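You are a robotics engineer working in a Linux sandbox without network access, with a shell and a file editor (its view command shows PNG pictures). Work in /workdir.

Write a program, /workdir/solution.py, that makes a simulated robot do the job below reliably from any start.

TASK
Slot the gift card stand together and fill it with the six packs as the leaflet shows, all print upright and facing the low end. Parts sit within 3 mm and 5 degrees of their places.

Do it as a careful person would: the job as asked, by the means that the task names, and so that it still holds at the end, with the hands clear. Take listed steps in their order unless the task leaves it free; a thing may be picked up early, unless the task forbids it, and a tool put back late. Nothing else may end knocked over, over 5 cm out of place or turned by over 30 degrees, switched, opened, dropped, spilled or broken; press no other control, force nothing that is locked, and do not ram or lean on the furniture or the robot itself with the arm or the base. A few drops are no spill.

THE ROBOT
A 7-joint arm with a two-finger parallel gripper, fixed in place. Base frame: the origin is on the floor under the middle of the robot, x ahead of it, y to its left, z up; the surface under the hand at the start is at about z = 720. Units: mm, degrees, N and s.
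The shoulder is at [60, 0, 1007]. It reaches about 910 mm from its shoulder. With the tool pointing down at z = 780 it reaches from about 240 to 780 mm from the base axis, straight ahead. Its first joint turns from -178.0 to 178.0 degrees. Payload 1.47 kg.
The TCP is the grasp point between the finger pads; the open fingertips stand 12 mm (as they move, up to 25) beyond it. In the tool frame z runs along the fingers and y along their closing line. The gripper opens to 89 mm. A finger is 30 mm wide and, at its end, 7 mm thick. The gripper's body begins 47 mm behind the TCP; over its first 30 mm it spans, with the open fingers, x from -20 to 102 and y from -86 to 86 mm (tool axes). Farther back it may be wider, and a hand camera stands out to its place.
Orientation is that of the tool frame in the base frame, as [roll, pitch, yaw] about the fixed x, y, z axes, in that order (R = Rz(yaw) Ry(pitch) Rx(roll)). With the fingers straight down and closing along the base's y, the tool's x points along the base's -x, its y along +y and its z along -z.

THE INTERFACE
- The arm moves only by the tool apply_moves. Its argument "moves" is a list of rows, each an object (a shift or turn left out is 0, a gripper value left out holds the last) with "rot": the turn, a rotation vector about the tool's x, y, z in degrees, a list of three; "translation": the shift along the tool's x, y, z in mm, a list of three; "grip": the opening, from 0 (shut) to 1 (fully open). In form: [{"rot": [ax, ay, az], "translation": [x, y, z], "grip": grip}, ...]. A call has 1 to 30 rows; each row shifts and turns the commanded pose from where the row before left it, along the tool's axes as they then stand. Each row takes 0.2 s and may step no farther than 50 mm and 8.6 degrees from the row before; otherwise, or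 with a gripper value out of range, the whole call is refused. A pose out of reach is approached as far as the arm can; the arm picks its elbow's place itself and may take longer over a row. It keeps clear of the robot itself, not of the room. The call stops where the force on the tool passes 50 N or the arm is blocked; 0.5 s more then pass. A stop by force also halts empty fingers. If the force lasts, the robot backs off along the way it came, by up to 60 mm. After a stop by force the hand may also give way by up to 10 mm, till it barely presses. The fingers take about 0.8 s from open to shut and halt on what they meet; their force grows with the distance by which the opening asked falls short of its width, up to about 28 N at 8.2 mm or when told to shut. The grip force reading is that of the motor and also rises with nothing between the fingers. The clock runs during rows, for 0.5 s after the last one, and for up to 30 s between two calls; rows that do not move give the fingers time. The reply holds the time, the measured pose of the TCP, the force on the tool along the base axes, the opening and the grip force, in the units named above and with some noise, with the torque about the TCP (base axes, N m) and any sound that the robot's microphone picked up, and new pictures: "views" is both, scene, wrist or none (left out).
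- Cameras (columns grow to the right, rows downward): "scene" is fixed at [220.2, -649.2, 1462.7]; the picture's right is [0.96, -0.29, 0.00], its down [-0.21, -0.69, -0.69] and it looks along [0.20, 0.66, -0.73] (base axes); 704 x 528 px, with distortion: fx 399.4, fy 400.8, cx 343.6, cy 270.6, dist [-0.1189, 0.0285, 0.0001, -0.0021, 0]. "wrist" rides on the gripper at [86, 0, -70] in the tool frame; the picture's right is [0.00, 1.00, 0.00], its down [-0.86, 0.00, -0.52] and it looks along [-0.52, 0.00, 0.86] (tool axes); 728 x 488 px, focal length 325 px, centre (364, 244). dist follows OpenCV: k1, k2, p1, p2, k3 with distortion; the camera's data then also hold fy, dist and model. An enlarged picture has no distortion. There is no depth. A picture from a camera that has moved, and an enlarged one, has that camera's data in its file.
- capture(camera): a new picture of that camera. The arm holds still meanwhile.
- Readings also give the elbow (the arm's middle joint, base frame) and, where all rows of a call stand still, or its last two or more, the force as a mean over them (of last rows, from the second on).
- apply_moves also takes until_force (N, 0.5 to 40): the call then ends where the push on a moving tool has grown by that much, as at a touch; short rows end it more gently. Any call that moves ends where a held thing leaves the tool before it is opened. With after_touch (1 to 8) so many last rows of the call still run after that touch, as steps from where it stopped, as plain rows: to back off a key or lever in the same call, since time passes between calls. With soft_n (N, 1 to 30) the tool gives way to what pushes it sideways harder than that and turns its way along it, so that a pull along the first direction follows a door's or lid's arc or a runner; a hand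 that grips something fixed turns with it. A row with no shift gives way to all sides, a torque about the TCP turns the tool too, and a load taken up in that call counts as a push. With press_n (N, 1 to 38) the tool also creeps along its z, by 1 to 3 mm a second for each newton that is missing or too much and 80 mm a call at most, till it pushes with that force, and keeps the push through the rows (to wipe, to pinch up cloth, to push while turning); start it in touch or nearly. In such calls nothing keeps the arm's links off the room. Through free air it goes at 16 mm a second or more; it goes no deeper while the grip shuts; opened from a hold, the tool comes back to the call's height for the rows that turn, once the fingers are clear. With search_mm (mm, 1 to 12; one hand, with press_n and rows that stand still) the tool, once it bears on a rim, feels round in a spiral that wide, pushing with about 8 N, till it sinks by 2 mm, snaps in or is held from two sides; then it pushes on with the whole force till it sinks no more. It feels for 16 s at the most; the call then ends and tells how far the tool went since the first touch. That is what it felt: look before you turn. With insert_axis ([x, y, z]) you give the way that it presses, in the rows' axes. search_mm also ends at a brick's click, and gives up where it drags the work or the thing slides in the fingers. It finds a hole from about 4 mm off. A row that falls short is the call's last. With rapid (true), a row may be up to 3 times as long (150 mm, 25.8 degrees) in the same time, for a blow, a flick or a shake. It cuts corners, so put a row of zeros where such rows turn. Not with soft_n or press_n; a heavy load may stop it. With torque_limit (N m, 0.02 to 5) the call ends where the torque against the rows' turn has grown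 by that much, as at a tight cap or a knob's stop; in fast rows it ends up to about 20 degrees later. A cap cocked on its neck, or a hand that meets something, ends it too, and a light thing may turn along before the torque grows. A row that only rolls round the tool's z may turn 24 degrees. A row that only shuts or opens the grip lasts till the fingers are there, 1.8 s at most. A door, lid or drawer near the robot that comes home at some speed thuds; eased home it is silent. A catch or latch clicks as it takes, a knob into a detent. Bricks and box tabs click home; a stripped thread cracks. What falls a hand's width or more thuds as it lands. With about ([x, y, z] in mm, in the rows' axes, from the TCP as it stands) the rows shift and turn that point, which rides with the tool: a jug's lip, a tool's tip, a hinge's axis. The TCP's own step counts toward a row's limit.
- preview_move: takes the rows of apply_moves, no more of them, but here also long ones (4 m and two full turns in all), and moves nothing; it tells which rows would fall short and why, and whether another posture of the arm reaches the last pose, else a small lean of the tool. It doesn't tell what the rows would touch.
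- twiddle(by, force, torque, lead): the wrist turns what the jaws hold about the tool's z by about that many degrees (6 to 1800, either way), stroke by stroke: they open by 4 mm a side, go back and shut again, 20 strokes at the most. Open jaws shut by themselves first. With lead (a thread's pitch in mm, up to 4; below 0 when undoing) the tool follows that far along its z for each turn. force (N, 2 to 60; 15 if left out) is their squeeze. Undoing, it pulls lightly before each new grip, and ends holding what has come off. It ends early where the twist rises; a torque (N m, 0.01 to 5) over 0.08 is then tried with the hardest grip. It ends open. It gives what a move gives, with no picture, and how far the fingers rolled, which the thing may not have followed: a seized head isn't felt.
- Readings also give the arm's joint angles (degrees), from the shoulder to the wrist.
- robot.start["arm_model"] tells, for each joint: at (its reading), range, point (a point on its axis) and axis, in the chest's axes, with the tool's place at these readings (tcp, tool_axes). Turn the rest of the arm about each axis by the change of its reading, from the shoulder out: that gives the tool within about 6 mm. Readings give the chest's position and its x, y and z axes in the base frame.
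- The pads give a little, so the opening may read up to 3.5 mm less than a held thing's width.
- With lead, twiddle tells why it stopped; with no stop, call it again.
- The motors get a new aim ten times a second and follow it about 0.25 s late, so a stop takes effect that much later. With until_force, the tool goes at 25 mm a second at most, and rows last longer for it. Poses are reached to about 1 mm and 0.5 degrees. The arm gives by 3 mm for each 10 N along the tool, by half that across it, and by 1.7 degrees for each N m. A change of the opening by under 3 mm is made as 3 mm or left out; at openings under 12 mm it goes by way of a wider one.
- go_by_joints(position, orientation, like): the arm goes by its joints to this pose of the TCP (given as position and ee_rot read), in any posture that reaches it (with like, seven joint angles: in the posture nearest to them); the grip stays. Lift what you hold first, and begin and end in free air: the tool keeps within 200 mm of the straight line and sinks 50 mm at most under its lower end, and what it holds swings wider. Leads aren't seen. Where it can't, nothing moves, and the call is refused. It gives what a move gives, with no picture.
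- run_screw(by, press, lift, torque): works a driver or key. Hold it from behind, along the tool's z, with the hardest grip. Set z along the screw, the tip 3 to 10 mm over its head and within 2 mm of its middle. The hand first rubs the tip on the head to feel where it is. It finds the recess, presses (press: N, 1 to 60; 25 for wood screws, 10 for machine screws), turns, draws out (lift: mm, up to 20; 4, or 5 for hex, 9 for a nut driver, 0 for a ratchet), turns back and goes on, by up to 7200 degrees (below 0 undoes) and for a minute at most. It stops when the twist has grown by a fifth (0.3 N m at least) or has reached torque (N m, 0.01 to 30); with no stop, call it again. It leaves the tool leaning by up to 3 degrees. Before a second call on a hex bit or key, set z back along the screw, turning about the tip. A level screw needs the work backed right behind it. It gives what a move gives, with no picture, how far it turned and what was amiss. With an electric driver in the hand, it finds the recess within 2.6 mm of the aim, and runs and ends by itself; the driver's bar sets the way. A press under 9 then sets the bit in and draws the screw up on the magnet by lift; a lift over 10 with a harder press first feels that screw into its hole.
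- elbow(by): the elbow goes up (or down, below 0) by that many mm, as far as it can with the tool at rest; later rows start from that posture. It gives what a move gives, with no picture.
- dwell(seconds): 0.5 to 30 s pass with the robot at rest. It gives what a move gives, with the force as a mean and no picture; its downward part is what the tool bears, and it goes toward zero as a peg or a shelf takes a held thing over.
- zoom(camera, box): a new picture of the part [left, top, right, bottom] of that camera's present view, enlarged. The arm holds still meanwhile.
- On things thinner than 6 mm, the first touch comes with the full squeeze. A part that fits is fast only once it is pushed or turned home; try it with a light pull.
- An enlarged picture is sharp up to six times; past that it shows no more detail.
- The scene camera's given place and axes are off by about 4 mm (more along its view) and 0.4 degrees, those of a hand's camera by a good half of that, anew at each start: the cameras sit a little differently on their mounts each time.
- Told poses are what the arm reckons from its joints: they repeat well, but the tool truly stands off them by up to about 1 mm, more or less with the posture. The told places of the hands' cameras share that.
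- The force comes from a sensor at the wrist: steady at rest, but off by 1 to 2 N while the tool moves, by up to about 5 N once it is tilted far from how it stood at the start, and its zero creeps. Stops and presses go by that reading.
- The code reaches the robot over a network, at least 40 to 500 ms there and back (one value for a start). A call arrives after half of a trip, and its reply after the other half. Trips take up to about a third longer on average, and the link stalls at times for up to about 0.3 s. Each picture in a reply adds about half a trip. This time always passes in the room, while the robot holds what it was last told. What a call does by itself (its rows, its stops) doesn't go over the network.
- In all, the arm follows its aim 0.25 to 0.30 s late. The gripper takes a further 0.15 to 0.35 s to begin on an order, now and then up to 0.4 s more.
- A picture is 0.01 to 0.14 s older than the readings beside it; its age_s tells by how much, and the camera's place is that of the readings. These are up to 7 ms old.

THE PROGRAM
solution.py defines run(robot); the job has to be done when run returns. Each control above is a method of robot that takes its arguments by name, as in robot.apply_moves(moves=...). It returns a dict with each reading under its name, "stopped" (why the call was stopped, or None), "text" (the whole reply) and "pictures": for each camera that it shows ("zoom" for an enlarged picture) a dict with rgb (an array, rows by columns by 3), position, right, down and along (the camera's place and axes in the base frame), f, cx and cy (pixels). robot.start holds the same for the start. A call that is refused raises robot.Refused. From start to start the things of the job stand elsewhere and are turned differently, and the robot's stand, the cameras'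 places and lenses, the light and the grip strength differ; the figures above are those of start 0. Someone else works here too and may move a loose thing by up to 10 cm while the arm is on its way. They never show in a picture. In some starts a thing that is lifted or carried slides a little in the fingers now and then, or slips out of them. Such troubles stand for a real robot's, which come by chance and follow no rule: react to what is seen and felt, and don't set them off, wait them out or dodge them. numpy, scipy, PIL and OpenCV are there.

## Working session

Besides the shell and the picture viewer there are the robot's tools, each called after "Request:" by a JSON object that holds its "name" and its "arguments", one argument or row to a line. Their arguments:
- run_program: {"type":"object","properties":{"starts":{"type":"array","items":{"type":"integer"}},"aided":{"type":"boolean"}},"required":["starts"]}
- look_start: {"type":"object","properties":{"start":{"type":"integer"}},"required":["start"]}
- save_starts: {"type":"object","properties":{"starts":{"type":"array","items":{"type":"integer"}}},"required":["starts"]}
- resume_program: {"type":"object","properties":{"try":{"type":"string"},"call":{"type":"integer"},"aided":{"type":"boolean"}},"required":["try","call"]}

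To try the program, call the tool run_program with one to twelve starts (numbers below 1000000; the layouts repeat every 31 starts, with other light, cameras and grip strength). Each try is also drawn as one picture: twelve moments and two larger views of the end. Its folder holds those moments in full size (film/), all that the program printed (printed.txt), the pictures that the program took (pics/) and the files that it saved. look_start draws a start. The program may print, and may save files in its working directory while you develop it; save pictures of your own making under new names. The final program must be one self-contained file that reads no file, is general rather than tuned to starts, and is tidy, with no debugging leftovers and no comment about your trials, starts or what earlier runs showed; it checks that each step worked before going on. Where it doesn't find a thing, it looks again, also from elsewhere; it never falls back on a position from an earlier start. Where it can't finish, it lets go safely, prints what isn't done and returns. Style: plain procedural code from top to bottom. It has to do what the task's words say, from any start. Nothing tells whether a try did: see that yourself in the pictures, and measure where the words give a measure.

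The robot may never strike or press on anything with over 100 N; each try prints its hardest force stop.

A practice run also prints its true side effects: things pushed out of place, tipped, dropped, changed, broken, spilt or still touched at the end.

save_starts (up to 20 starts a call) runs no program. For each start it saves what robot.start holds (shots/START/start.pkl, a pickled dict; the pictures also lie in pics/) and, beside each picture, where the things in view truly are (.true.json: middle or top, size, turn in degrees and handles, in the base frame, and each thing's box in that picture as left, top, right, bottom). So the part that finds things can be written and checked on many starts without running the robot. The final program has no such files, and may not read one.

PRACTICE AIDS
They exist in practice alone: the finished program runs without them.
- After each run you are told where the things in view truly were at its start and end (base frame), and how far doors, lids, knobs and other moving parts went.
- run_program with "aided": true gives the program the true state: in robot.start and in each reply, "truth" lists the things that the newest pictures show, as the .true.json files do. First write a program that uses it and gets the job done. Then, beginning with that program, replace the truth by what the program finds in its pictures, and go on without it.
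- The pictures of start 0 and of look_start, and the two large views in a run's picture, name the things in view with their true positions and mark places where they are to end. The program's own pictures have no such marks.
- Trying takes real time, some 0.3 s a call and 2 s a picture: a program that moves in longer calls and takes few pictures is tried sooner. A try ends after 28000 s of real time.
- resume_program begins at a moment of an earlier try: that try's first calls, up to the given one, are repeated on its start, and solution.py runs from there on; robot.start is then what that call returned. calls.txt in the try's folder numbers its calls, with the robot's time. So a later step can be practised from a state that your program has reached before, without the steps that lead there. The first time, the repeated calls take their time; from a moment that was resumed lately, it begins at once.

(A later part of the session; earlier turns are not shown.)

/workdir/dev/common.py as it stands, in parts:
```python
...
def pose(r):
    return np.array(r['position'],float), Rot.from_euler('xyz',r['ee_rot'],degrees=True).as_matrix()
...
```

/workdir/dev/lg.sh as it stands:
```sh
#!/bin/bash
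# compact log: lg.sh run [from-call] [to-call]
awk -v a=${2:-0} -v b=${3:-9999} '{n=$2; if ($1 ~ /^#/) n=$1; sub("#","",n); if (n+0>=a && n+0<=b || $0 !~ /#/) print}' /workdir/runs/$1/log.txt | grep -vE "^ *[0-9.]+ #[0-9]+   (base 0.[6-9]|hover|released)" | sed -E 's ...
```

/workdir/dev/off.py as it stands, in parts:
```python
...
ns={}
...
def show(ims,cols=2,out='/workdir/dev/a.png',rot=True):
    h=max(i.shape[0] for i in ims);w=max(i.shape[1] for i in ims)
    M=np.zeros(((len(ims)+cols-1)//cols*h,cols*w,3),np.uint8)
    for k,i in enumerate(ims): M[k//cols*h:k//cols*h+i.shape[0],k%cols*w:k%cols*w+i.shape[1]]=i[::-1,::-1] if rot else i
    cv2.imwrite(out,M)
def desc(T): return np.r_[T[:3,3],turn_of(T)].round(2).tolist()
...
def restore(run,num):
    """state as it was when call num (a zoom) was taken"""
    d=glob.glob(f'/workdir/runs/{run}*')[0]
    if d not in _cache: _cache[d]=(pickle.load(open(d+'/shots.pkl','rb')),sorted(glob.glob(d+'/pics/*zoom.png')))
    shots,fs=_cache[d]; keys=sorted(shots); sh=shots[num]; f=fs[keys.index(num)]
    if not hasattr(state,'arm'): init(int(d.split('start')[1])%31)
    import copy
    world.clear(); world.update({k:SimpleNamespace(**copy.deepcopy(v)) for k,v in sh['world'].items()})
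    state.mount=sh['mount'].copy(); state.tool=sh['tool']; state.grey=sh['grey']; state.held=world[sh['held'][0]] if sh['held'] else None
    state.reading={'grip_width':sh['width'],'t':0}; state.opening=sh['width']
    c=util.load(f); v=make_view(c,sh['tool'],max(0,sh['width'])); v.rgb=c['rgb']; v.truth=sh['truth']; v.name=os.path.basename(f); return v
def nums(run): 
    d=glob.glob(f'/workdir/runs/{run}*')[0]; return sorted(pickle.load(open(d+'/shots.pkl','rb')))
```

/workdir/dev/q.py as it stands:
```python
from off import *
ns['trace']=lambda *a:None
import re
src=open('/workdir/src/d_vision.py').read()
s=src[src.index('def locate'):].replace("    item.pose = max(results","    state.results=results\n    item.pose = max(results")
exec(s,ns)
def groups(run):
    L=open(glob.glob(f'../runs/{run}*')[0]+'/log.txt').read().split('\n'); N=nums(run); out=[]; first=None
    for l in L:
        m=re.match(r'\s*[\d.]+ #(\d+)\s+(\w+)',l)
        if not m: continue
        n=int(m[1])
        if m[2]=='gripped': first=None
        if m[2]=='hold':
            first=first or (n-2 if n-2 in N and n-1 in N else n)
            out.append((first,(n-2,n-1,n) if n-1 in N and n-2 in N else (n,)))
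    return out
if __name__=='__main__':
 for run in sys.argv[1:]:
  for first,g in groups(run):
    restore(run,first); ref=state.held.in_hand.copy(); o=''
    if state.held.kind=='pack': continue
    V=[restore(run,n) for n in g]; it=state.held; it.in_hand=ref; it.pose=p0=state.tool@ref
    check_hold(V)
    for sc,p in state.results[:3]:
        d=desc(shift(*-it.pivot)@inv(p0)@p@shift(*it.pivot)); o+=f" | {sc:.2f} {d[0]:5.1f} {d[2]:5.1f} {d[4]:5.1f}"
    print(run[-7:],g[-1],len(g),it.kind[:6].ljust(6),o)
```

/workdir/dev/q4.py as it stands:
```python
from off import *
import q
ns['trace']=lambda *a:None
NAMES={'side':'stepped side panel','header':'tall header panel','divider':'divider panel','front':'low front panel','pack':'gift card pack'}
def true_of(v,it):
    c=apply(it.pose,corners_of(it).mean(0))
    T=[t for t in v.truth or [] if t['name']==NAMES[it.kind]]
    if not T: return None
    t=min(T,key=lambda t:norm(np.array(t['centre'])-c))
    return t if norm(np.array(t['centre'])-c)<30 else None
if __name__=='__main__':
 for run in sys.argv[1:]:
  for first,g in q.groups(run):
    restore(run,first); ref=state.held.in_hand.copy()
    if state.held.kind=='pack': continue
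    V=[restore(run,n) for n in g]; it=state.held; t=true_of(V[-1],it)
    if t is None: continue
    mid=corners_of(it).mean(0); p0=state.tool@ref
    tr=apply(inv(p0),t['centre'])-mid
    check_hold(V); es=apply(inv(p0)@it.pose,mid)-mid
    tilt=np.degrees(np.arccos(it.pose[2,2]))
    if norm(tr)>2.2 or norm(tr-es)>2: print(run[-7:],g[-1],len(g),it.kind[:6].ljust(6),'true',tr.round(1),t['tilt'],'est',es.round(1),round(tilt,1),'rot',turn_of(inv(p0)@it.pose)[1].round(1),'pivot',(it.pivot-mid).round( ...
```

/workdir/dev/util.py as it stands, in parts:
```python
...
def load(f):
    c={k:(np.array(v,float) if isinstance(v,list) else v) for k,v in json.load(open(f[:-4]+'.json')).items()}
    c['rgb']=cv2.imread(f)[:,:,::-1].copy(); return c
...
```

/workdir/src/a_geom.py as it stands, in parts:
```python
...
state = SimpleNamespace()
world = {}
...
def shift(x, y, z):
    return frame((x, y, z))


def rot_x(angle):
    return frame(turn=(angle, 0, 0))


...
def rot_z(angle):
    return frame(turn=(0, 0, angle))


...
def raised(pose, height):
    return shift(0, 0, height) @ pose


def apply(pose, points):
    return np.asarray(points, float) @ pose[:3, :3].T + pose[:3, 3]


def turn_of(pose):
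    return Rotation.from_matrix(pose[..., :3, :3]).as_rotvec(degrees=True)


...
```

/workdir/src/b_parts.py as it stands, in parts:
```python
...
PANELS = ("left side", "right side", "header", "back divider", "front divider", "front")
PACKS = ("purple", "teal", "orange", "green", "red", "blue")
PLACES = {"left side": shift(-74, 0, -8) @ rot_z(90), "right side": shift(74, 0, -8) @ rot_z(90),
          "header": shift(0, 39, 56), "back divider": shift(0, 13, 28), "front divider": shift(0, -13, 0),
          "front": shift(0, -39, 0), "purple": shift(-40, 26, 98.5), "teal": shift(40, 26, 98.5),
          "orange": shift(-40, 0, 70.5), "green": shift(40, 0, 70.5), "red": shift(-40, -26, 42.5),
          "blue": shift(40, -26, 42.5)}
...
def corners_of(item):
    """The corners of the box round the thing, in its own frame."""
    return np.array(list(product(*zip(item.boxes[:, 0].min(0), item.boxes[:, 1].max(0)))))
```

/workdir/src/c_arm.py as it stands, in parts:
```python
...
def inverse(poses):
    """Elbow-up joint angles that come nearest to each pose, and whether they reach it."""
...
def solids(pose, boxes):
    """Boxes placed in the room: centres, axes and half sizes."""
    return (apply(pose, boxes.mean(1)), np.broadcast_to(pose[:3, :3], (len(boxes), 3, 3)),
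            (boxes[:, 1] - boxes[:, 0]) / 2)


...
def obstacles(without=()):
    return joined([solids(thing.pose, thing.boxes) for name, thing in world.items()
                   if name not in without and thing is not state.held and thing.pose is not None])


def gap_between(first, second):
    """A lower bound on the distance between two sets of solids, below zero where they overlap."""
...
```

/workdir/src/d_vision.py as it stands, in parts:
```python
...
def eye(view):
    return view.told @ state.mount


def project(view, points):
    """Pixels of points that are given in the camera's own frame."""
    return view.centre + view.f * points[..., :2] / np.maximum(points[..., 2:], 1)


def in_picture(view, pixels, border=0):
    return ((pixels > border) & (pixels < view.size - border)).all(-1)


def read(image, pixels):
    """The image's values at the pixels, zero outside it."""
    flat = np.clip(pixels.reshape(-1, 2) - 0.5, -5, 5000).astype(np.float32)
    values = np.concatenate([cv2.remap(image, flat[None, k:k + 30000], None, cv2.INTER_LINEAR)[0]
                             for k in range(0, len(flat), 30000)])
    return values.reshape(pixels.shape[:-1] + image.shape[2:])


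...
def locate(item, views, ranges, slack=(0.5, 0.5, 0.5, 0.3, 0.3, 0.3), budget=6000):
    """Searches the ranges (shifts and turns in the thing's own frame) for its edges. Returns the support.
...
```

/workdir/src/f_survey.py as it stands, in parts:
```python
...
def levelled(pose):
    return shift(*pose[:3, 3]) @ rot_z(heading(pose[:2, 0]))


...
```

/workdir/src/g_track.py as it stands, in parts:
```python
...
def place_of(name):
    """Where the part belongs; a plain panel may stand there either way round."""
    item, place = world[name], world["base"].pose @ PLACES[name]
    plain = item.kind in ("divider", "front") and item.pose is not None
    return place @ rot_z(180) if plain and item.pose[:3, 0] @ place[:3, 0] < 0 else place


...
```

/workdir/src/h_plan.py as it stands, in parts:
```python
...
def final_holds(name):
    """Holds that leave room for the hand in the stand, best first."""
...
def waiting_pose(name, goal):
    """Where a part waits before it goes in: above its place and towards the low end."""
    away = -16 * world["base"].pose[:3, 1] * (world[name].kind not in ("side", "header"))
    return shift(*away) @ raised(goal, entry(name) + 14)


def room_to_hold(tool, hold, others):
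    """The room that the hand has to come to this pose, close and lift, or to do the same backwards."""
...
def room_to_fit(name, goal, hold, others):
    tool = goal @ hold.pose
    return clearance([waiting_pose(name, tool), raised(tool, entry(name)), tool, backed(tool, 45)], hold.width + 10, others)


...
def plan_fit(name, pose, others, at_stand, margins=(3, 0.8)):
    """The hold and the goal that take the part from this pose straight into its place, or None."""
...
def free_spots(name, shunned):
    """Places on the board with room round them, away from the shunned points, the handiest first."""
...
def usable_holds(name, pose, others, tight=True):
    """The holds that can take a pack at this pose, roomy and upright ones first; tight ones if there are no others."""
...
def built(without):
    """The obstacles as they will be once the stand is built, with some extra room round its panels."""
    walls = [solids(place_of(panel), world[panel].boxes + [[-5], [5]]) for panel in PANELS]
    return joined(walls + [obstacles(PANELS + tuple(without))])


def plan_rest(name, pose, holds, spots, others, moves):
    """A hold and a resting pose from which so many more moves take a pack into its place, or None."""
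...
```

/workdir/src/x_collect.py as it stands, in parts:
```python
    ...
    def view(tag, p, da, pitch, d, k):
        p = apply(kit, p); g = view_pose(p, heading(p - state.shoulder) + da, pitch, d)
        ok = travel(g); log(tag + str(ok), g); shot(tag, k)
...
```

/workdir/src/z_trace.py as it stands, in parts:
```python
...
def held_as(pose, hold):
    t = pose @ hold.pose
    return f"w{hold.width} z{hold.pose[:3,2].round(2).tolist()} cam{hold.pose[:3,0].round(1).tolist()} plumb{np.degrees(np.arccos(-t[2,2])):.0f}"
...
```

```bash
cd /workdir/dev; ls ../runs/020_start6/pics | grep -E '^[0-9]{4}' | head -3; sed -i "s#sorted(glob.glob(d+'/pics/\*zoom.png'))#sorted(glob.glob(d+'/pics/*zoom.png'),key=lambda f:int(os.path.basename(f).split('_')[0]))#" off.py
cat > q5.py <<'E'
from off import *
import q, q4
def rect(v,it):
    top=it.boxes[:,1,2].max(); cam=apply(inv(it.pose),eye(v)[:3,3])
    s=-np.sign(it.pivot[0]) if it.kind!='header' else np.sign(cam[0]-it.pivot[0])
    X,Y=np.meshgrid(s*np.arange(-95,130,0.5),np.arange(-6,6.01,0.125))
    return read(np.ascontiguousarray(v.rgb[:,:,::-1]),project(v,apply(inv(eye(v))@it.pose,np.dstack([X,Y,0*X+top])))),cam
ims=[]
for run,ns_ in (('020_start24',(146,147,148,187,188,189)),('020_start20',(98,99,100)),('020_start10',(140,141,142,191,192,193)),('020_start6',(153,154,155))):
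    first=[f for f,g in q.groups(run) if ns_[-1] in g or ns_[2] in g]
    for n in ns_:
        if n not in nums(run): continue
        f=[f for f,g in q.groups(run) if n in g]
        if not f: continue
        restore(run,f[0]); ref=state.held.in_hand.copy(); v=restore(run,n); it=state.held; it.pose=state.tool@ref
        im,cam=rect(v,it); print(run,n,it.kind,cam.round(),it.pivot.round()); ims.append(im)
show(ims,3,rot=False)
E
python3 q5.py
```

```text
1000_zoom.json
1000_zoom.png
1008_zoom.json
020_start24 187 divider [128.   3. 165.] [96. -0. 51.]
020_start24 188 divider [128.   3. 165.] [96. -0. 51.]
020_start24 189 divider [128.   3. 165.] [96. -0. 51.]
020_start20 98 header [142.   2. 186.] [ 41.  -0. 128.]
020_start20 99 header [142.   2. 187.] [ 41.  -0. 128.]
020_start20 100 header [142.   2. 187.] [ 41.  -0. 128.]
020_start10 140 divider [103.   3. 169.] [98.  0. 56.]
020_start10 141 divider [103.   3. 169.] [98.  0. 56.]
020_start10 142 divider [103.   3. 169.] [98.  0. 56.]
020_start10 191 front [ 87.   2. 143.] [98.  0. 30.]
020_start10 192 front [ 87.   2. 143.] [98.  0. 30.]
020_start10 193 front [ 87.   2. 143.] [98.  0. 30.]
020_start6 153 divider [103.   4. 176.] [99.  0. 57.]
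020_start6 154 divider [103.   4. 176.] [99.  0. 57.]
020_start6 155 divider [103.   4. 175.] [99.  0. 57.]
```

View /workdir/dev/a.png

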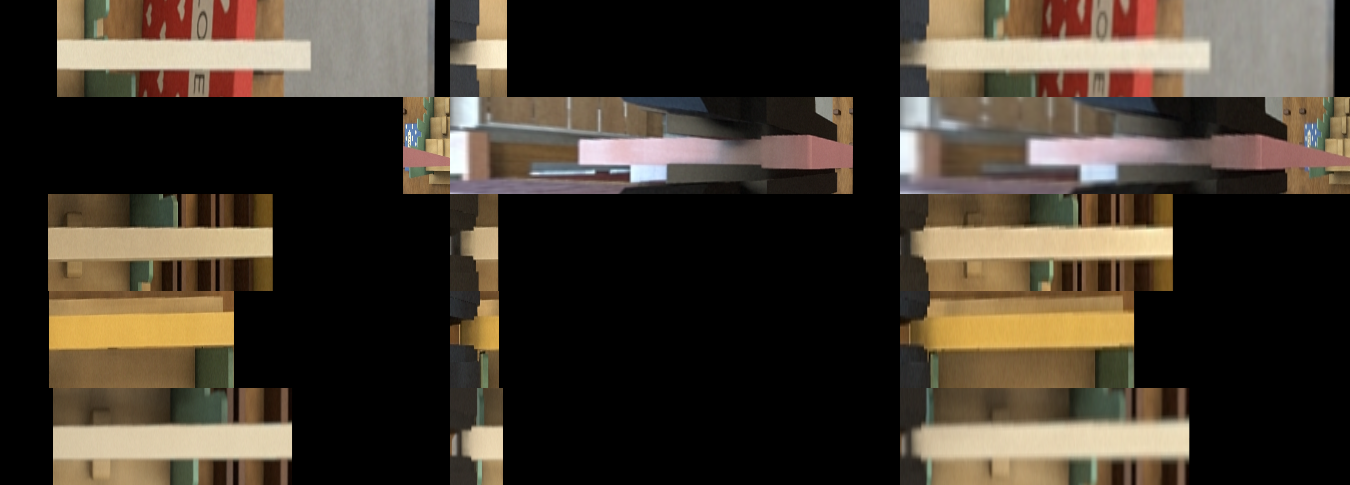

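```bash
cd /workdir/dev; cat > q6.py <<'E'
from off import *
import q, q4
ns['trace']=lambda *a:None
def top_edge(view,item):
    top=item.boxes[:,1,2].max(); camera=apply(inv(item.pose),eye(view)[:3,3])
    xs=np.sign(item.pivot[0])*np.arange(-70,66,3.0); ys=np.arange(-4,4.01,0.05)
    grid=np.stack(np.meshgrid(xs,ys,[-1,0,1],indexing='ij'),-1); P=np.stack([grid[...,0]+grid[...,2],grid[...,1],0*grid[...,0]+top],-1)
    px=project(view,apply(inv(eye(view))@item.pose,P))
    ok=in_picture(view,px,3).all((1,2))
    prof=read(view.image,px).mean(2)
    prof=cv2.GaussianBlur(prof,(0,1),1.5) if 0 else prof
    sl=norm(prof[:,4:]-prof[:,:-4],axis=2)/prof[:,78:83].mean((1,2))[:,None]/0.2
    y=ys[2:-2]; out=[]
    for x,s,o in zip(xs,sl,ok):
        if not o: continue
        e=[]
        for side in (-1,1):
            t=s[len(s)//2::side]; yy=y[len(s)//2::side]
            m=(abs(yy)>1.0)&(abs(yy)<3.2)
            t2=np.where(m,t,0); k=np.argmax(t2>max(0.12,0.5*t2.max()))
            if t2.max()<0.12: break
            while k+1<len(t)-8 and t[k:k+4].max()>t[k]: k+=1
            w=np.maximum(0,t[max(0,k-12):k+13]-0.6*t[k]); e.append((w*yy[max(0,k-12):k+13]).sum()/w.sum())
        if len(e)==2:
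            r=4/(e[1]-e[0]); out.append(camera+r*(np.array([x,(e[0]+e[1])/2,top])-camera)-(0,0,top))
    return np.array(out).reshape(-1,3)
if __name__=='__main__':
 for run in sys.argv[1:]:
  for first,g in q.groups(run):
    restore(run,first); ref=state.held.in_hand.copy()
    if state.held.kind not in('divider','front') or len(g)<3: continue
    V=[restore(run,n) for n in g]; it=state.held; t=q4.true_of(V[-1],it)
    if t is None: continue
    mid=corners_of(it).mean(0); it.pose=p0=state.tool@ref
    tr=apply(inv(p0),t['centre'])-mid; t0=-turn_of(inv(levelled(p0))@p0)[1]
    locate(it,V,(0,2,0,1,0,1),np.zeros(6))
    P=np.vstack([top_edge(v,it) for v in V[:2]]); u=P[:,0]-it.pivot[0]
    f=least_squares(lambda p:np.r_[(P[:,2]-p[0]+np.radians(p[1])*u)/1.5,p[0]/10,p[1]/10],[0,0],loss='cauchy'); dz,rot=f.x
    print(run[-7:],g[-1],it.kind[:6].ljust(6),'true z',tr[2].round(1),'tilt',t['tilt'],'| est z',(dz+np.radians(rot)*it.pivot[0]).round(1),'tilt',round(rot-t0,1),' dz',dz.round(1),'rot',rot.round(1),len(P),np.median(abs(f.fun)*1.5).round(1),'camy',apply(inv(it.pose),eye(V[0])[:3,3])[1].round(1),flush=True)
E
timeout 570 python3 q6.py 020_start24 020_start6 020_start9 020_start10 020_start13 020_start20 017_start0 017_start18 017_start24 017_start10 2>&1
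```

```text
/workdir/dev/q6.py:12: RuntimeWarning: invalid value encountered in divide
  sl=norm(prof[:,4:]-prof[:,:-4],axis=2)/prof[:,78:83].mean((1,2))[:,None]/0.2
start24 167 divide true z -0.5 tilt 0 | est z 5.0 tilt -1.5  dz 7.3 rot -1.4 46 1.0 camy 2.4
start24 189 divide true z -15.4 tilt 2 | est z -7.9 tilt 1.3  dz -6.1 rot -1.0 43 0.9 camy 2.0
start24 226 front  true z -0.7 tilt 3 | est z 3.4 tilt -3.1  dz 3.2 rot 0.1 32 0.4 camy 2.4
_start6 131 divide true z -1.0 tilt 0 | est z 6.0 tilt -1.0  dz 8.1 rot -1.2 46 1.0 camy 2.5
_start6 155 divide true z -0.3 tilt 8 | est z 7.2 tilt -4.1  dz 0.1 rot 4.1 38 1.1 camy 2.4
_start6 178 front  true z -0.8 tilt 1 | est z 5.8 tilt 2.6  dz -0.0 rot 3.4 39 0.7 camy 2.4
_start6 186 front  true z -0.1 tilt 0 | est z 6.8 tilt 2.3  dz 1.5 rot 3.1 38 0.8 camy 2.4
_start9 132 divide true z -0.1 tilt 0 | est z 2.9 tilt -0.4  dz 3.4 rot -0.3 46 0.7 camy -1.3
_start9 154 divide true z -1.0 tilt 0 | est z 3.3 tilt 1.1  dz 0.7 rot 1.5 32 0.5 camy -1.6
_start9 176 front  true z -1.1 tilt 0 | est z 1.8 tilt 0.3  dz 1.0 rot 0.5 38 0.6 camy -1.6
start10 119 divide true z -4.6 tilt 0 | est z -0.5 tilt -2.0  dz 7.5 rot -4.7 46 1.0 camy 2.2
start10 142 divide true z -9.8 tilt 6 | est z -4.0 tilt -5.9  dz 7.3 rot -6.6 35 1.8 camy 2.0
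start10 193 front  true z -1.5 tilt 1 | est z 4.0 tilt -1.2  dz 5.1 rot -0.7 29 0.5 camy 2.4
start13 117 divide true z -0.8 tilt 0 | est z 3.1 tilt 0.0  dz 2.8 rot 0.1 46 1.0 camy -0.3
start13 142 divide true z -0.9 tilt 0 | est z 2.5 tilt 0.8  dz 1.0 rot 0.9 46 0.9 camy -0.4
start13 168 front  true z -5.4 tilt 1 | est z -1.5 tilt 0.4  dz 1.2 rot -1.6 46 0.9 camy -0.6
start20 133 divide true z -0.0 tilt 0 | est z 3.3 tilt -0.5  dz 4.8 rot -0.9 46 0.8 camy -2.2
start20 156 divide true z -0.4 tilt 1 | est z 2.8 tilt 0.0  dz 2.8 rot 0.0 46 0.7 camy -1.0
start20 179 front  true z 0.1 tilt 0 | est z 2.7 tilt 0.4  dz 2.3 rot 0.2 46 0.6 camy -1.0
_start0 112 divide true z -0.3 tilt 2 | est z 4.4 tilt -1.3  dz 6.7 rot -1.4 45 0.9 camy -0.7
_start0 135 divide true z -0.1 tilt 1 | est z 4.8 tilt 0.1  dz 5.0 rot -0.1 45 1.0 camy -2.5
_start0 157 front  true z 0.5 tilt 1 | est z 2.2 tilt 1.6  dz -0.6 rot 1.7 45 0.8 camy -2.6
start18 113 divide true z -0.8 tilt 1 | est z 3.4 tilt -0.2  dz 3.4 rot -0.0 46 0.7 camy -0.4
start18 135 divide true z -1.8 tilt 0 | est z 2.8 tilt -0.1  dz 2.8 rot 0.0 46 0.5 camy -0.4
start18 157 front  true z -6.0 tilt 1 | est z -2.4 tilt -0.5  dz 2.1 rot -2.7 46 0.7 camy -0.5
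start24 140 divide true z 0.2 tilt 0 | est z 4.2 tilt 0.0  dz 4.7 rot -0.3 46 0.8 camy 2.2
start24 162 divide true z -20.6 tilt 3 | est z -13.7 tilt 2.0  dz -9.0 rot -2.8 38 1.6 camy 1.6
start24 170 divide true z -20.8 tilt 2 | est z -13.9 tilt 2.1  dz -10.5 rot -2.0 38 1.6 camy 1.4
start24 178 divide true z -21.2 tilt 2 | est z -14.5 tilt 0.8  dz -9.3 rot -3.1 38 1.1 camy -0.2
start24 186 divide true z -22.1 tilt 2 | est z -14.7 tilt 2.0  dz -10.8 rot -2.3 37 1.0 camy 0.9
start24 194 divide true z -21.9 tilt 3 | est z -15.1 tilt 1.6  dz -8.8 rot -3.7 37 1.4 camy 1.7
start24 204 divide true z -22.2 tilt 3 | est z -15.9 tilt 2.7  dz -10.1 rot -3.4 37 0.8 camy 0.9
start10 111 divide true z -4.2 tilt 0 | est z 1.5 tilt -2.7  dz 10.5 rot -5.3 46 1.5 camy 2.3
start10 120 divide true z -9.0 tilt 0 | est z -3.7 tilt -3.7  dz 7.0 rot -6.3 43 0.9 camy 2.1
start10 128 divide true z -9.4 tilt 2 | est z -3.6 tilt -2.0  dz 8.7 rot -7.2 44 1.5 camy 2.1
start10 136 divide true z -9.3 tilt 2 | est z -6.1 tilt 1.3  dz 0.4 rot -3.8 44 0.6 camy 1.9
start10 159 divide true z -4.3 tilt 3 | est z 1.6 tilt -0.4  dz 1.8 rot -0.1 35 0.8 camy 2.2
start10 167 divide true z 8.9 tilt 0 | est z 12.6 tilt 0.6  dz 0.3 rot 7.1 35 0.4 camy 2.3
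start10 189 front  true z -1.1 tilt 1 | est z 1.6 tilt -1.9  dz 4.3 rot -1.5 29 0.5 camy 2.3
```

```bash
cd /workdir/dev; cat > tl.py <<'E'
"""true offsets (base frame) of the parts in the stand, over a run"""
from off import *
import q4
def offsets(truth):
    b=[t for t in truth if t['name']=='stepped stand base']
    if not b: return {}
    B=shift(*b[0]['centre'][:2],745)@rot_z(b[0]['yaw']); out={}
    for name,pl in PLACES.items():
        kind='pack' if name in PACKS else name.split()[-1]; h={'pack':0,'side':60,'header':76,'divider':32,'front':18}[kind]
        c=apply(pl,(0,0,h))
        for t in truth:
            if t['name']==q4.NAMES[kind]:
                d=apply(inv(B),t['centre'])-c
                if norm(d)<9: out[name]=(d,t['tilt'])
    return out
if __name__=='__main__':
  run=sys.argv[1]; shots=pickle.load(open(glob.glob(f'../runs/{run}*')[0]+'/shots.pkl','rb')); last=''
  for n in sorted(shots):
    o=offsets(shots[n]['truth'] or [])
    s=' '.join(f"{''.join(w[0] for w in k.split()) if k in PANELS else k[:2].upper()}({d[0]:.0f},{d[1]:.0f}{'/'+str(t) if t else ''})".replace('-0','0') for k,(d,t) in o.items() if len(sys.argv)<3 or any(a in k for a in sys.argv[2:]))
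    if s and s!=last: print(n,shots[n]['held'],s); last=s
E
python3 tl.py 020_start24 left header purple orange teal
```

```text
97 ['left side'] ls(1,2/2)
101 [] ls(0,0)
149 ['header'] ls(-1,0/1) h(-1,0)
172 ['back divider'] ls(-1,0/1) h(-2,0)
209 ['front divider'] ls(3,1/2) h(3,1/1)
230 ['front'] ls(2,0/2) h(3,1/1)
251 ['purple'] ls(2,0/1) h(2,0) PU(0,-3/1)
255 [] ls(2,0/1) h(2,0) PU(0,-3)
271 ['teal'] ls(2,0/1) h(2,0) PU(0,-3) TE(0,-2)
291 ['orange'] ls(2,0/1) h(2,0) PU(0,-3) TE(0,-2) OR(0,-1/1)
295 [] ls(2,0/1) h(2,0) PU(0,-3) TE(0,-2) OR(0,-1)
379 ['blue'] ls(2,0/2) h(3,-1) PU(2,-2) TE(0,-2) OR(2,-1)
```

```bash
cd /workdir/dev; cat > q7.py <<'E'
from off import *
run='020_start6'
for n in (214,):
    n=max(k for k in nums(run) if k<=n+1); restore(run,n); state.held=None
    B=world['board'].pose
    for name in PACKS: print(name,desc(inv(B)@world[name].pose),world[name].placed,len(world[name].tried))
    name='teal'; pose=world[name].pose; spots=free_spots(name,()); others=obstacles([name]); holds=usable_holds(name,pose,others)
    print([ (inv(B)@s)[:2,3].round().tolist() for s in spots],len(holds))
    for h in holds: print(held_as(pose,h))
    for m in (1,2,0):
        t=time.time(); p=plan_rest(name,pose,holds,spots,others,m); print(m,p and (held_as(pose,p[0]),desc(inv(B)@p[1])),time.time()-t)
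    print(pose.round(2))
E
python3 q7.py; W=170 ./lg.sh 020_start6 214 272 | head -40
```

```text
purple [-40.61, 27.64, 115.32, -1.26, 0.23, -0.2] True 0
teal [-426.99, -15.79, -3.59, -64.49, -80.7, 76.54] False 0
orange [-333.54, -135.79, 41.7, -0.03, -0.16, -23.0] False 0
green [-116.39, 113.52, 41.59, 0.14, -0.63, 96.46] False 0
red [-240.0, -100.0, 42.5, 0.0, 0.0, -135.0] False 1
blue [-165.91, 15.13, 42.32, -0.1, 0.35, -149.78] False 0
[[180.0, 40.0], [260.0, 40.0], [-180.0, 100.0], [220.0, 100.0], [320.0, 80.0]] 2
w58 z[-0.0, 0.97, 0.26] cam[0.0, 0.3, -1.0] plumb12
w58 z[-0.0, 0.97, 0.26] cam[0.0, -0.3, 1.0] plumb12
1 None 0.5816028118133545
2 None 8.874904155731201
0 ('w58 z[-0.0, 0.97, 0.26] cam[0.0, 0.3, -1.0] plumb12', [-180.0, 100.0, 9.0, -69.28, 69.28, -69.28]) 0.09807491302490234
[[ 5.4000e-01  4.0000e-02 -8.4000e-01  2.4173e+02]
 [ 8.4000e-01 -2.0000e-02  5.4000e-01  5.9665e+02]
 [ 1.0000e-02 -1.0000e+00 -5.0000e-02  7.2621e+02]
 [ 0.0000e+00  0.0000e+00  0.0000e+00  1.0000e+00]]
 453.1 #215 placed purple 0.76 [-0.5,-0.7,-0.5] [0.8,0.1,0]
 453.1 #215 PART teal None
 453.1 #215 ASIDE teal w58 z[0,0.97,0.26] cam[0,0.3,-1] plumb12 [-180,100,9] [-69.3,69.3,-69.3]
 470.8 #218 standoff 0.81 [-1,-2.2,2.4] [2.8,-0.7,0.2]
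 470.8 #218 print teal [1 0.33 nan nan] 0 True
 478.1 #221 gripped 58.10 27.00
 487.0 #224 hold 0.86 [0.1,-0.6,1.4] [0,0.1,0.1]
 492.3 #226 set down e[0.5,0.5,-1.1] r[-0.1,-0.1,-0.1] F[-0.7,0,1.3] T[0,0.01,-0.01] w58.1 
 496.4 #228 PART teal None
 496.4 #228 ASIDE teal w58 z[0,0.97,0.26] cam[0,0.3,-1] plumb15 [260,40,9] [-69.3,69.3,-69.3]
 513.5 #231 standoff 0.90 [-0.2,1.2,-0.8] [0.4,0,0.2]
 513.5 #231 print teal [1 0.3 nan nan] 0 True
 521.0 #234 gripped 58.10 27.10
 532.5 #238 hold 0.82 [0.2,-0.8,0] [-0.6,0,-0.1]
 537.7 #240 set down e[0.4,1.6,-0.5] r[0.1,0.1,0.1] F[0.1,-0.5,2] T[0.04,0.06,0.02] w58.1 
 542.4 #242 PART teal None
 542.4 #242 ASIDE teal w58 z[0,0.97,0.26] cam[0,0.3,-1] plumb15 [180,40,9] [-69.3,-69.3,69.3]
 557.4 #245 standoff 0.92 [-1.5,1.3,0] [0.1,-0.1,0]
 557.4 #245 print teal [1 0.28 nan nan] 0 True
 564.9 #248 gripped 58.10 27.60
 576.7 #252 hold 0.85 [-0.2,-0.9,-0.1] [0,0,0]
 582.0 #254 set down e[-0.2,0,-0.3] r[0.2,0.2,0] F[-0.1,0.2,0.7] T[-0.09,-0.05,0] w58.1 
 586.3 #256 PART teal None
 586.3 #256 ASIDE teal w58 z[0,1,0] cam[0,0,-1] plumb0 [-180,100,9] [-69.3,69.3,-69.3]
 593.5 #259 standoff 0.92 [0.1,1,-0.5] [0.3,0,-0.1]
 593.5 #259 print teal [1 0.28 nan nan] 0 True
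 601.1 #262 gripped 58.10 26.70
 613.7 #266 hold 0.81 [-0.1,0.2,2] [0.2,0.2,0]
 619.0 #268 set down e[0.4,1.2,-1.1] r[-0.1,-0.2,0.2] F[0.3,0,-0.9] T[-0.02,0.05,0] w58.1 
 623.1 #270 PART teal None
 623.1 #270 ASIDE teal w58 z[0,0.97,0.26] cam[0,-0.3,1] plumb15 [260,40,9] [-69.3,69.3,-69.3]
```

```bash
cd /workdir/dev; cat > q7.py <<'E'
from off import *
run='020_start6'
for n in (230,):
    n=min(k for k in nums(run) if k>=n); restore(run,n); state.held=None
    B=world['board'].pose
    name='teal'; place=place_of(name)
    for h in final_holds(name):
        tool=place@h.pose
        print(held_as(place,h),round(room_to_fit(name,place,h,obstacles(PACKS)),1),round(room_to_fit(name,place,h,obstacles([name])),1),inverse([waiting_pose(name,tool),tool])[0].round().tolist())
    for n in PANELS: print(n,desc(inv(place_of(n))@world[n].pose))
    print(desc(world['base'].pose))
E
python3 q7.py
```

```text
w58 z[-0.0, 0.34, -0.94] cam[0.0, -0.9, -0.3] plumb20 5.0 2.4 [[26.0, 12.0, 0.0, 113.0, 11.0, 36.0, 154.0], [27.0, 19.0, 0.0, 113.0, 13.0, 29.0, 152.0]]
w58 z[-0.0, 0.47, -0.88] cam[0.0, -0.9, -0.5] plumb28 5.3 2.4 [[27.0, 9.0, 0.0, 121.0, 21.0, 25.0, 145.0], [28.0, 17.0, 0.0, 120.0, 27.0, 18.0, 139.0]]
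w58 z[-0.0, 0.21, -0.98] cam[0.0, -1.0, -0.2] plumb12 4.7 2.4 [[27.0, 16.0, 0.0, 104.0, 5.0, 48.0, 159.0], [27.0, 23.0, 0.0, 104.0, 5.0, 41.0, 159.0]]
w58 z[-0.0, 0.59, -0.81] cam[0.0, -0.8, -0.6] plumb36 -inf -inf [[28.0, 8.0, 0.0, 126.0, 40.0, 15.0, 127.0], [28.0, 17.0, 0.0, 120.0, 52.0, 15.0, 115.0]]
w58 z[-0.0, 0.71, -0.71] cam[0.0, -0.7, -0.7] plumb45 -inf -inf [[28.0, 8.0, 0.0, 125.0, 75.0, 15.0, 93.0], [28.0, 18.0, 0.0, 120.0, 98.0, 15.0, 70.0]]
w58 z[-0.0, 0.07, -1.0] cam[0.0, -1.0, -0.1] plumb4 1.0 1.0 [[28.0, 22.0, 0.0, 94.0, 1.0, 61.0, 162.0], [28.0, 28.0, 0.0, 94.0, 1.0, 54.0, 162.0]]
left side [-0.02, -0.5, 0.12, 0.02, -0.0, 0.15]
right side [0.19, -0.33, 0.32, -0.16, 0.14, 0.13]
header [-1.54, 0.52, 0.1, -0.05, -0.11, -0.25]
back divider [-0.09, -0.59, 0.34, 0.05, 0.18, -0.04]
front divider [0.64, 0.02, 1.2, 0.09, 0.09, 0.07]
front [0.31, -0.06, 0.09, 0.1, -0.03, 0.18]
[555.08, 306.72, 745.82, 0.06, -0.02, -45.01]
```

```bash
cd /workdir/dev; cat > q7.py <<'E'
from off import *
run='020_start6'
restore(run,214); state.held=None
B=world['board'].pose
name='teal'; spots=free_spots(name,()); later=built([name])
for spot in spots:
  for yaw in range(-135,181,45):
    goal=spot@rot_z(yaw)@shift(0, 0, 9) @ rot_z(180) @ rot_x(-90)
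    H=usable_holds(name,goal,later,False)
    T=[round(float(np.degrees(np.arctan2(h.pose[1,2],-h.pose[2,2])))) for h in H]
    h45=final_holds(name)[4]
    print((inv(B)@spot)[:2,3].round(),yaw,sorted(set(T)),round(room_to_hold(goal@h45.pose,h45,later),1),inverse(goal@h45.pose)[0].round().tolist())
for yaw in range(-135,181,45):
    print(yaw,[bool(plan_fit(name,spot@rot_z(yaw)@shift(0,0,42.5),later,obstacles(PACKS),[3])) for spot in spots],[round(room_to_hold(spot@rot_z(yaw)@shift(0,0,42.5)@h45.pose,h45,later),1) for spot in spots])
E
python3 q7.py
```

```text
Traceback (most recent call last):
  File "/workdir/dev/q7.py", line 3, in <module>
    restore(run,214); state.held=None
    ~~~~~~~^^^^^^^^^
  File "/workdir/dev/off.py", line 37, in restore
    shots,fs=_cache[d]; keys=sorted(shots); sh=shots[num]; f=fs[keys.index(num)]
                                               ~~~~~^^^^^
KeyError: 214
```

```bash
cd /workdir/dev; sed -i 's/restore(run,214)/restore(run,215)/' q7.py; python3 q7.py
```

```text
[180.  40.] -135 [105] -23.6 [[33.0, 76.0, 0.0, 36.0, -37.0, 91.0, 128.0]]
[180.  40.] -90 [90, 105] -59.0 [[31.0, 51.0, 0.0, 84.0, -61.0, 51.0, 120.0]]
[180.  40.] -45 [75] -25.8 [[18.0, 41.0, 0.0, 102.0, -118.0, 15.0, 132.0]]
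[180.  40.] 0 [45, 60, 75, 90] 2.0 [[15.0, 41.0, 0.0, 103.0, 102.0, 21.0, -125.0]]
[180.  40.] 45 [75] -6.4 [[2.0, 57.0, 0.0, 74.0, 54.0, 61.0, -120.0]]
[180.  40.] 90 [75, 90] -inf [[4.0, 75.0, 0.0, 36.0, 34.0, 94.0, -135.0]]
[180.  40.] 135 [105] -inf [[13.0, 73.0, 0.0, 36.0, 11.0, 103.0, -166.0]]
[180.  40.] 180 [90, 105, 120, 135] -inf [[25.0, 73.0, 0.0, 36.0, -16.0, 102.0, 159.0]]
[260.  40.] -135 [105] -inf [[27.0, 76.0, 0.0, 36.0, -40.0, 86.0, 124.0]]
[260.  40.] -90 [75, 90] -47.1 [[24.0, 55.0, 0.0, 77.0, -62.0, 48.0, 113.0]]
[260.  40.] -45 [75] -6.1 [[13.0, 46.0, 0.0, 95.0, -120.0, 15.0, 130.0]]
[260.  40.] 0 [45, 60, 75, 90] 2.0 [[7.0, 47.0, 0.0, 93.0, 86.0, 26.0, -115.0]]
[260.  40.] 45 [75] -5.4 [[-3.0, 74.0, 0.0, 42.0, 47.0, 74.0, -112.0]]
[260.  40.] 90 [90, 105] -inf [[-0.0, 75.0, 0.0, 36.0, 32.0, 93.0, -138.0]]
[260.  40.] 135 [105] -inf [[9.0, 73.0, 0.0, 36.0, 8.0, 101.0, -170.0]]
[260.  40.] 180 [90, 105, 120, 135] -inf [[20.0, 73.0, 0.0, 36.0, -20.0, 99.0, 154.0]]
[-180.  100.] -135 [90] -inf [[59.0, 74.0, 0.0, 36.0, -24.0, 101.0, 149.0]]
[-180.  100.] -90 [60, 75, 90] -inf [[66.0, 77.0, 0.0, 37.0, -41.0, 87.0, 121.0]]
[-180.  100.] -45 [75] -24.1 [[59.0, 43.0, 0.0, 99.0, -76.0, 39.0, 123.0]]
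[-180.  100.] 0 [] -40.3 [[49.0, 39.0, 0.0, 107.0, -164.0, 15.0, 167.0]]
[-180.  100.] 45 [90] -39.7 [[41.0, 41.0, 0.0, 103.0, 85.0, 32.0, -124.0]]
[-180.  100.] 90 [90, 105, 120] -22.1 [[33.0, 65.0, 0.0, 58.0, 46.0, 75.0, -122.0]]
[-180.  100.] 135 [105] -25.9 [[37.0, 75.0, 0.0, 36.0, 27.0, 99.0, -144.0]]
[-180.  100.] 180 [] -39.2 [[48.0, 73.0, 0.0, 36.0, 2.0, 105.0, -177.0]]
[220. 100.] -135 [] -3.4 [[31.0, 76.0, 0.0, 36.0, -39.0, 86.0, 127.0]]
[220. 100.] -90 [] -10.1 [[30.0, 66.0, 0.0, 58.0, -55.0, 56.0, 107.0]]
[220. 100.] -45 [] -18.3 [[18.0, 51.0, 0.0, 87.0, -96.0, 15.0, 109.0]]
[220. 100.] 0 [30, 45, 60, 75] 2.0 [[14.0, 52.0, 0.0, 86.0, 85.0, 21.0, -107.0]]
[220. 100.] 45 [] -inf [[2.0, 78.0, 0.0, 36.0, 48.0, 71.0, -106.0]]
[220. 100.] 90 [] -inf [[4.0, 75.0, 0.0, 36.0, 35.0, 90.0, -134.0]]
[220. 100.] 135 [] -inf [[13.0, 73.0, 0.0, 36.0, 11.0, 99.0, -166.0]]
[220. 100.] 180 [105, 120, 135, 150] -45.8 [[24.0, 73.0, 0.0, 36.0, -18.0, 97.0, 158.0]]
[320.  80.] -135 [] -inf [[23.0, 76.0, 0.0, 36.0, -42.0, 81.0, 122.0]]
[320.  80.] -90 [] -7.0 [[21.0, 70.0, 0.0, 52.0, -55.0, 52.0, 99.0]]
[320.  80.] -45 [30, 60, 75] -inf [[11.0, 58.0, 0.0, 76.0, -78.0, 15.0, 86.0]]
[320.  80.] 0 [30, 45, 60, 75] 2.0 [[5.0, 59.0, 0.0, 73.0, 70.0, 29.0, -99.0]]
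[320.  80.] 45 [] -inf [[-4.0, 78.0, 0.0, 36.0, 47.0, 72.0, -110.0]]
[320.  80.] 90 [] -inf [[-1.0, 75.0, 0.0, 36.0, 32.0, 89.0, -138.0]]
[320.  80.] 135 [105, 120, 150] -inf [[8.0, 72.0, 0.0, 36.0, 7.0, 97.0, -172.0]]
[320.  80.] 180 [105, 120, 135, 150] -27.5 [[18.0, 73.0, 0.0, 36.0, -22.0, 94.0, 152.0]]
-135 [True, False, True, False, False] [np.float64(-23.7), -inf, -inf, -inf, -inf]
-90 [False, True, True, False, False] [np.float64(-59.0), np.float64(-44.7), -inf, np.float64(-3.0), np.float64(-2.3)]
-45 [True, True, True, True, True] [np.float64(-23.7), -inf, np.float64(0.4), np.float64(-10.6), -inf]
0 [False, True, False, True, True] [np.float64(5.3), 40.0, -inf, np.float64(30.1), np.float64(30.1)]
45 [True, True, False, False, False] [np.float64(30.1), np.float64(30.1), np.float64(-39.7), -inf, -inf]
90 [True, False, True, False, False] [-inf, -inf, np.float64(-10.1), -inf, -inf]
135 [False, False, True, False, False] [-inf, -inf, np.float64(-8.6), -inf, -inf]
180 [False, False, False, False, False] [-inf, -inf, np.float64(-24.7), np.float64(-31.4), np.float64(-13.1)]
```

```bash
cd /workdir/dev; cat > q7.py <<'E'
from off import *
run='020_start6'
restore(run,215); state.held=None
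B=world['board'].pose
name='teal'; spots=free_spots(name,()); later=built([name]); others=obstacles([name]); holds=usable_holds(name,world[name].pose,others)
for spot in spots:
    goal=spot@shift(0, 0, 9) @ rot_z(180) @ rot_x(-90)
    print((inv(B)@spot)[:2,3].round(),gap_between(solids(raised(goal, 5), world[name].boxes), others),[room_to_hold(goal @ hold.pose, hold, others) for hold in holds])
    H=usable_holds(name,goal,later,False)
    print('   ',len(H),plan_rest(name,goal,H,spots,later,1) is not None)
    for h in H: print('      ',held_as(goal,h),[round(room_to_hold(s@shift(0,0,42.5)@h.pose,h,later),1) for s in spots])
E
python3 q7.py
```

```text
[180.  40.] 2.499999987272261 [-inf, -inf]
    9 True
       w58 z[-0.0, 1.0, -0.0] cam[0.0, -0.0, -1.0] plumb0 [-inf, -inf, -inf, -inf, -inf]
       w58 z[-0.0, 1.0, -0.0] cam[-0.0, 0.0, 1.0] plumb0 [-inf, -inf, -inf, -inf, -inf]
       w58 z[-0.0, 0.97, -0.26] cam[0.0, -0.3, -1.0] plumb15 [-inf, -inf, -inf, -inf, -inf]
       w58 z[-0.0, 0.97, -0.26] cam[-0.0, 0.3, 1.0] plumb15 [-inf, -inf, -inf, -inf, -inf]
       w58 z[-0.0, 0.97, -0.26] cam[0.0, -0.3, -1.0] plumb15 [-inf, -inf, -inf, -inf, -inf]
       w58 z[-0.0, 0.97, -0.26] cam[-0.0, 0.3, 1.0] plumb15 [-inf, -inf, -inf, -inf, -inf]
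       w58 z[-0.0, 0.87, -0.5] cam[0.0, -0.5, -0.9] plumb30 [np.float64(2.4), np.float64(2.4), np.float64(-14.8), np.float64(-9.6), np.float64(-9.6)]
       w58 z[-0.0, 0.87, -0.5] cam[-0.0, 0.5, 0.9] plumb30 [np.float64(3.0), 40.0, np.float64(-14.8), 40.0, 40.0]
       w58 z[-0.0, 0.71, -0.71] cam[0.0, -0.7, -0.7] plumb45 [np.float64(5.3), 40.0, -inf, np.float64(30.6), np.float64(30.6)]
[260.  40.] 2.49999998727219 [-inf, -inf]
    9 True
       w58 z[-0.0, 1.0, -0.0] cam[0.0, -0.0, -1.0] plumb0 [-inf, -inf, -inf, -inf, -inf]
       w58 z[-0.0, 1.0, -0.0] cam[-0.0, 0.0, 1.0] plumb0 [-inf, -inf, -inf, -inf, -inf]
       w58 z[-0.0, 0.97, -0.26] cam[0.0, -0.3, -1.0] plumb15 [-inf, -inf, -inf, -inf, -inf]
       w58 z[-0.0, 0.97, -0.26] cam[-0.0, 0.3, 1.0] plumb15 [-inf, -inf, -inf, -inf, -inf]
       w58 z[-0.0, 0.97, -0.26] cam[0.0, -0.3, -1.0] plumb15 [-inf, -inf, -inf, -inf, -inf]
       w58 z[-0.0, 0.97, -0.26] cam[-0.0, 0.3, 1.0] plumb15 [-inf, -inf, -inf, -inf, -inf]
       w58 z[-0.0, 0.87, -0.5] cam[0.0, -0.5, -0.9] plumb30 [np.float64(2.4), np.float64(2.4), np.float64(-14.8), np.float64(-9.6), np.float64(-9.6)]
       w58 z[-0.0, 0.87, -0.5] cam[-0.0, 0.5, 0.9] plumb30 [np.float64(3.0), 40.0, np.float64(-14.8), 40.0, 40.0]
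       w58 z[-0.0, 0.71, -0.71] cam[0.0, -0.7, -0.7] plumb45 [np.float64(5.3), 40.0, -inf, np.float64(30.6), np.float64(30.6)]
[-180.  100.] 4.9999999999999645 [np.float64(-9.735581191929711), np.float64(-9.73558119192971)]
    0 False
[220. 100.] 4.999999999999979 [-inf, -inf]
    10 True
       w58 z[-0.0, 0.97, -0.26] cam[0.0, -0.3, -1.0] plumb15 [-inf, -inf, -inf, -inf, -inf]
       w58 z[-0.0, 0.97, -0.26] cam[-0.0, 0.3, 1.0] plumb15 [-inf, -inf, -inf, -inf, -inf]
       w58 z[-0.0, 0.97, -0.26] cam[-0.0, 0.3, 1.0] plumb15 [-inf, -inf, -inf, -inf, -inf]
       w58 z[-0.0, 0.97, -0.26] cam[0.0, -0.3, -1.0] plumb15 [-inf, -inf, -inf, -inf, -inf]
       w58 z[-0.0, 0.97, -0.26] cam[-0.0, 0.3, 1.0] plumb15 [-inf, -inf, -inf, -inf, -inf]
       w58 z[-0.0, 0.97, -0.26] cam[0.0, -0.3, -1.0] plumb15 [-inf, -inf, -inf, -inf, -inf]
       w58 z[-0.0, 0.87, -0.5] cam[0.0, -0.5, -0.9] plumb30 [np.float64(2.4), np.float64(2.4), np.float64(-14.8), np.float64(-9.6), np.float64(-9.6)]
       w58 z[-0.0, 0.87, -0.5] cam[-0.0, 0.5, 0.9] plumb30 [np.float64(3.0), 40.0, np.float64(-14.8), 40.0, 40.0]
       w58 z[-0.0, 0.71, -0.71] cam[0.0, -0.7, -0.7] plumb45 [np.float64(5.3), 40.0, -inf, np.float64(30.6), np.float64(30.6)]
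       w58 z[-0.0, 0.5, -0.87] cam[0.0, -0.9, -0.5] plumb60 [np.float64(3.0), 40.0, -inf, np.float64(23.4), 40.0]
[320.  80.] 4.999999999999961 [-inf, -inf]
    6 True
       w58 z[-0.0, 0.97, -0.26] cam[0.0, -0.3, -1.0] plumb15 [-inf, -inf, -inf, -inf, -inf]
       w58 z[-0.0, 0.97, -0.26] cam[-0.0, 0.3, 1.0] plumb15 [-inf, -inf, -inf, -inf, -inf]
       w58 z[-0.0, 0.87, -0.5] cam[0.0, -0.5, -0.9] plumb30 [np.float64(2.4), np.float64(2.4), np.float64(-14.8), np.float64(-9.6), np.float64(-9.6)]
       w58 z[-0.0, 0.87, -0.5] cam[-0.0, 0.5, 0.9] plumb30 [np.float64(3.0), 40.0, np.float64(-14.8), 40.0, 40.0]
       w58 z[-0.0, 0.71, -0.71] cam[0.0, -0.7, -0.7] plumb45 [np.float64(5.3), 40.0, -inf, np.float64(30.6), np.float64(30.6)]
       w58 z[-0.0, 0.5, -0.87] cam[0.0, -0.9, -0.5] plumb60 [np.float64(3.0), 40.0, -inf, np.float64(23.4), 40.0]
```

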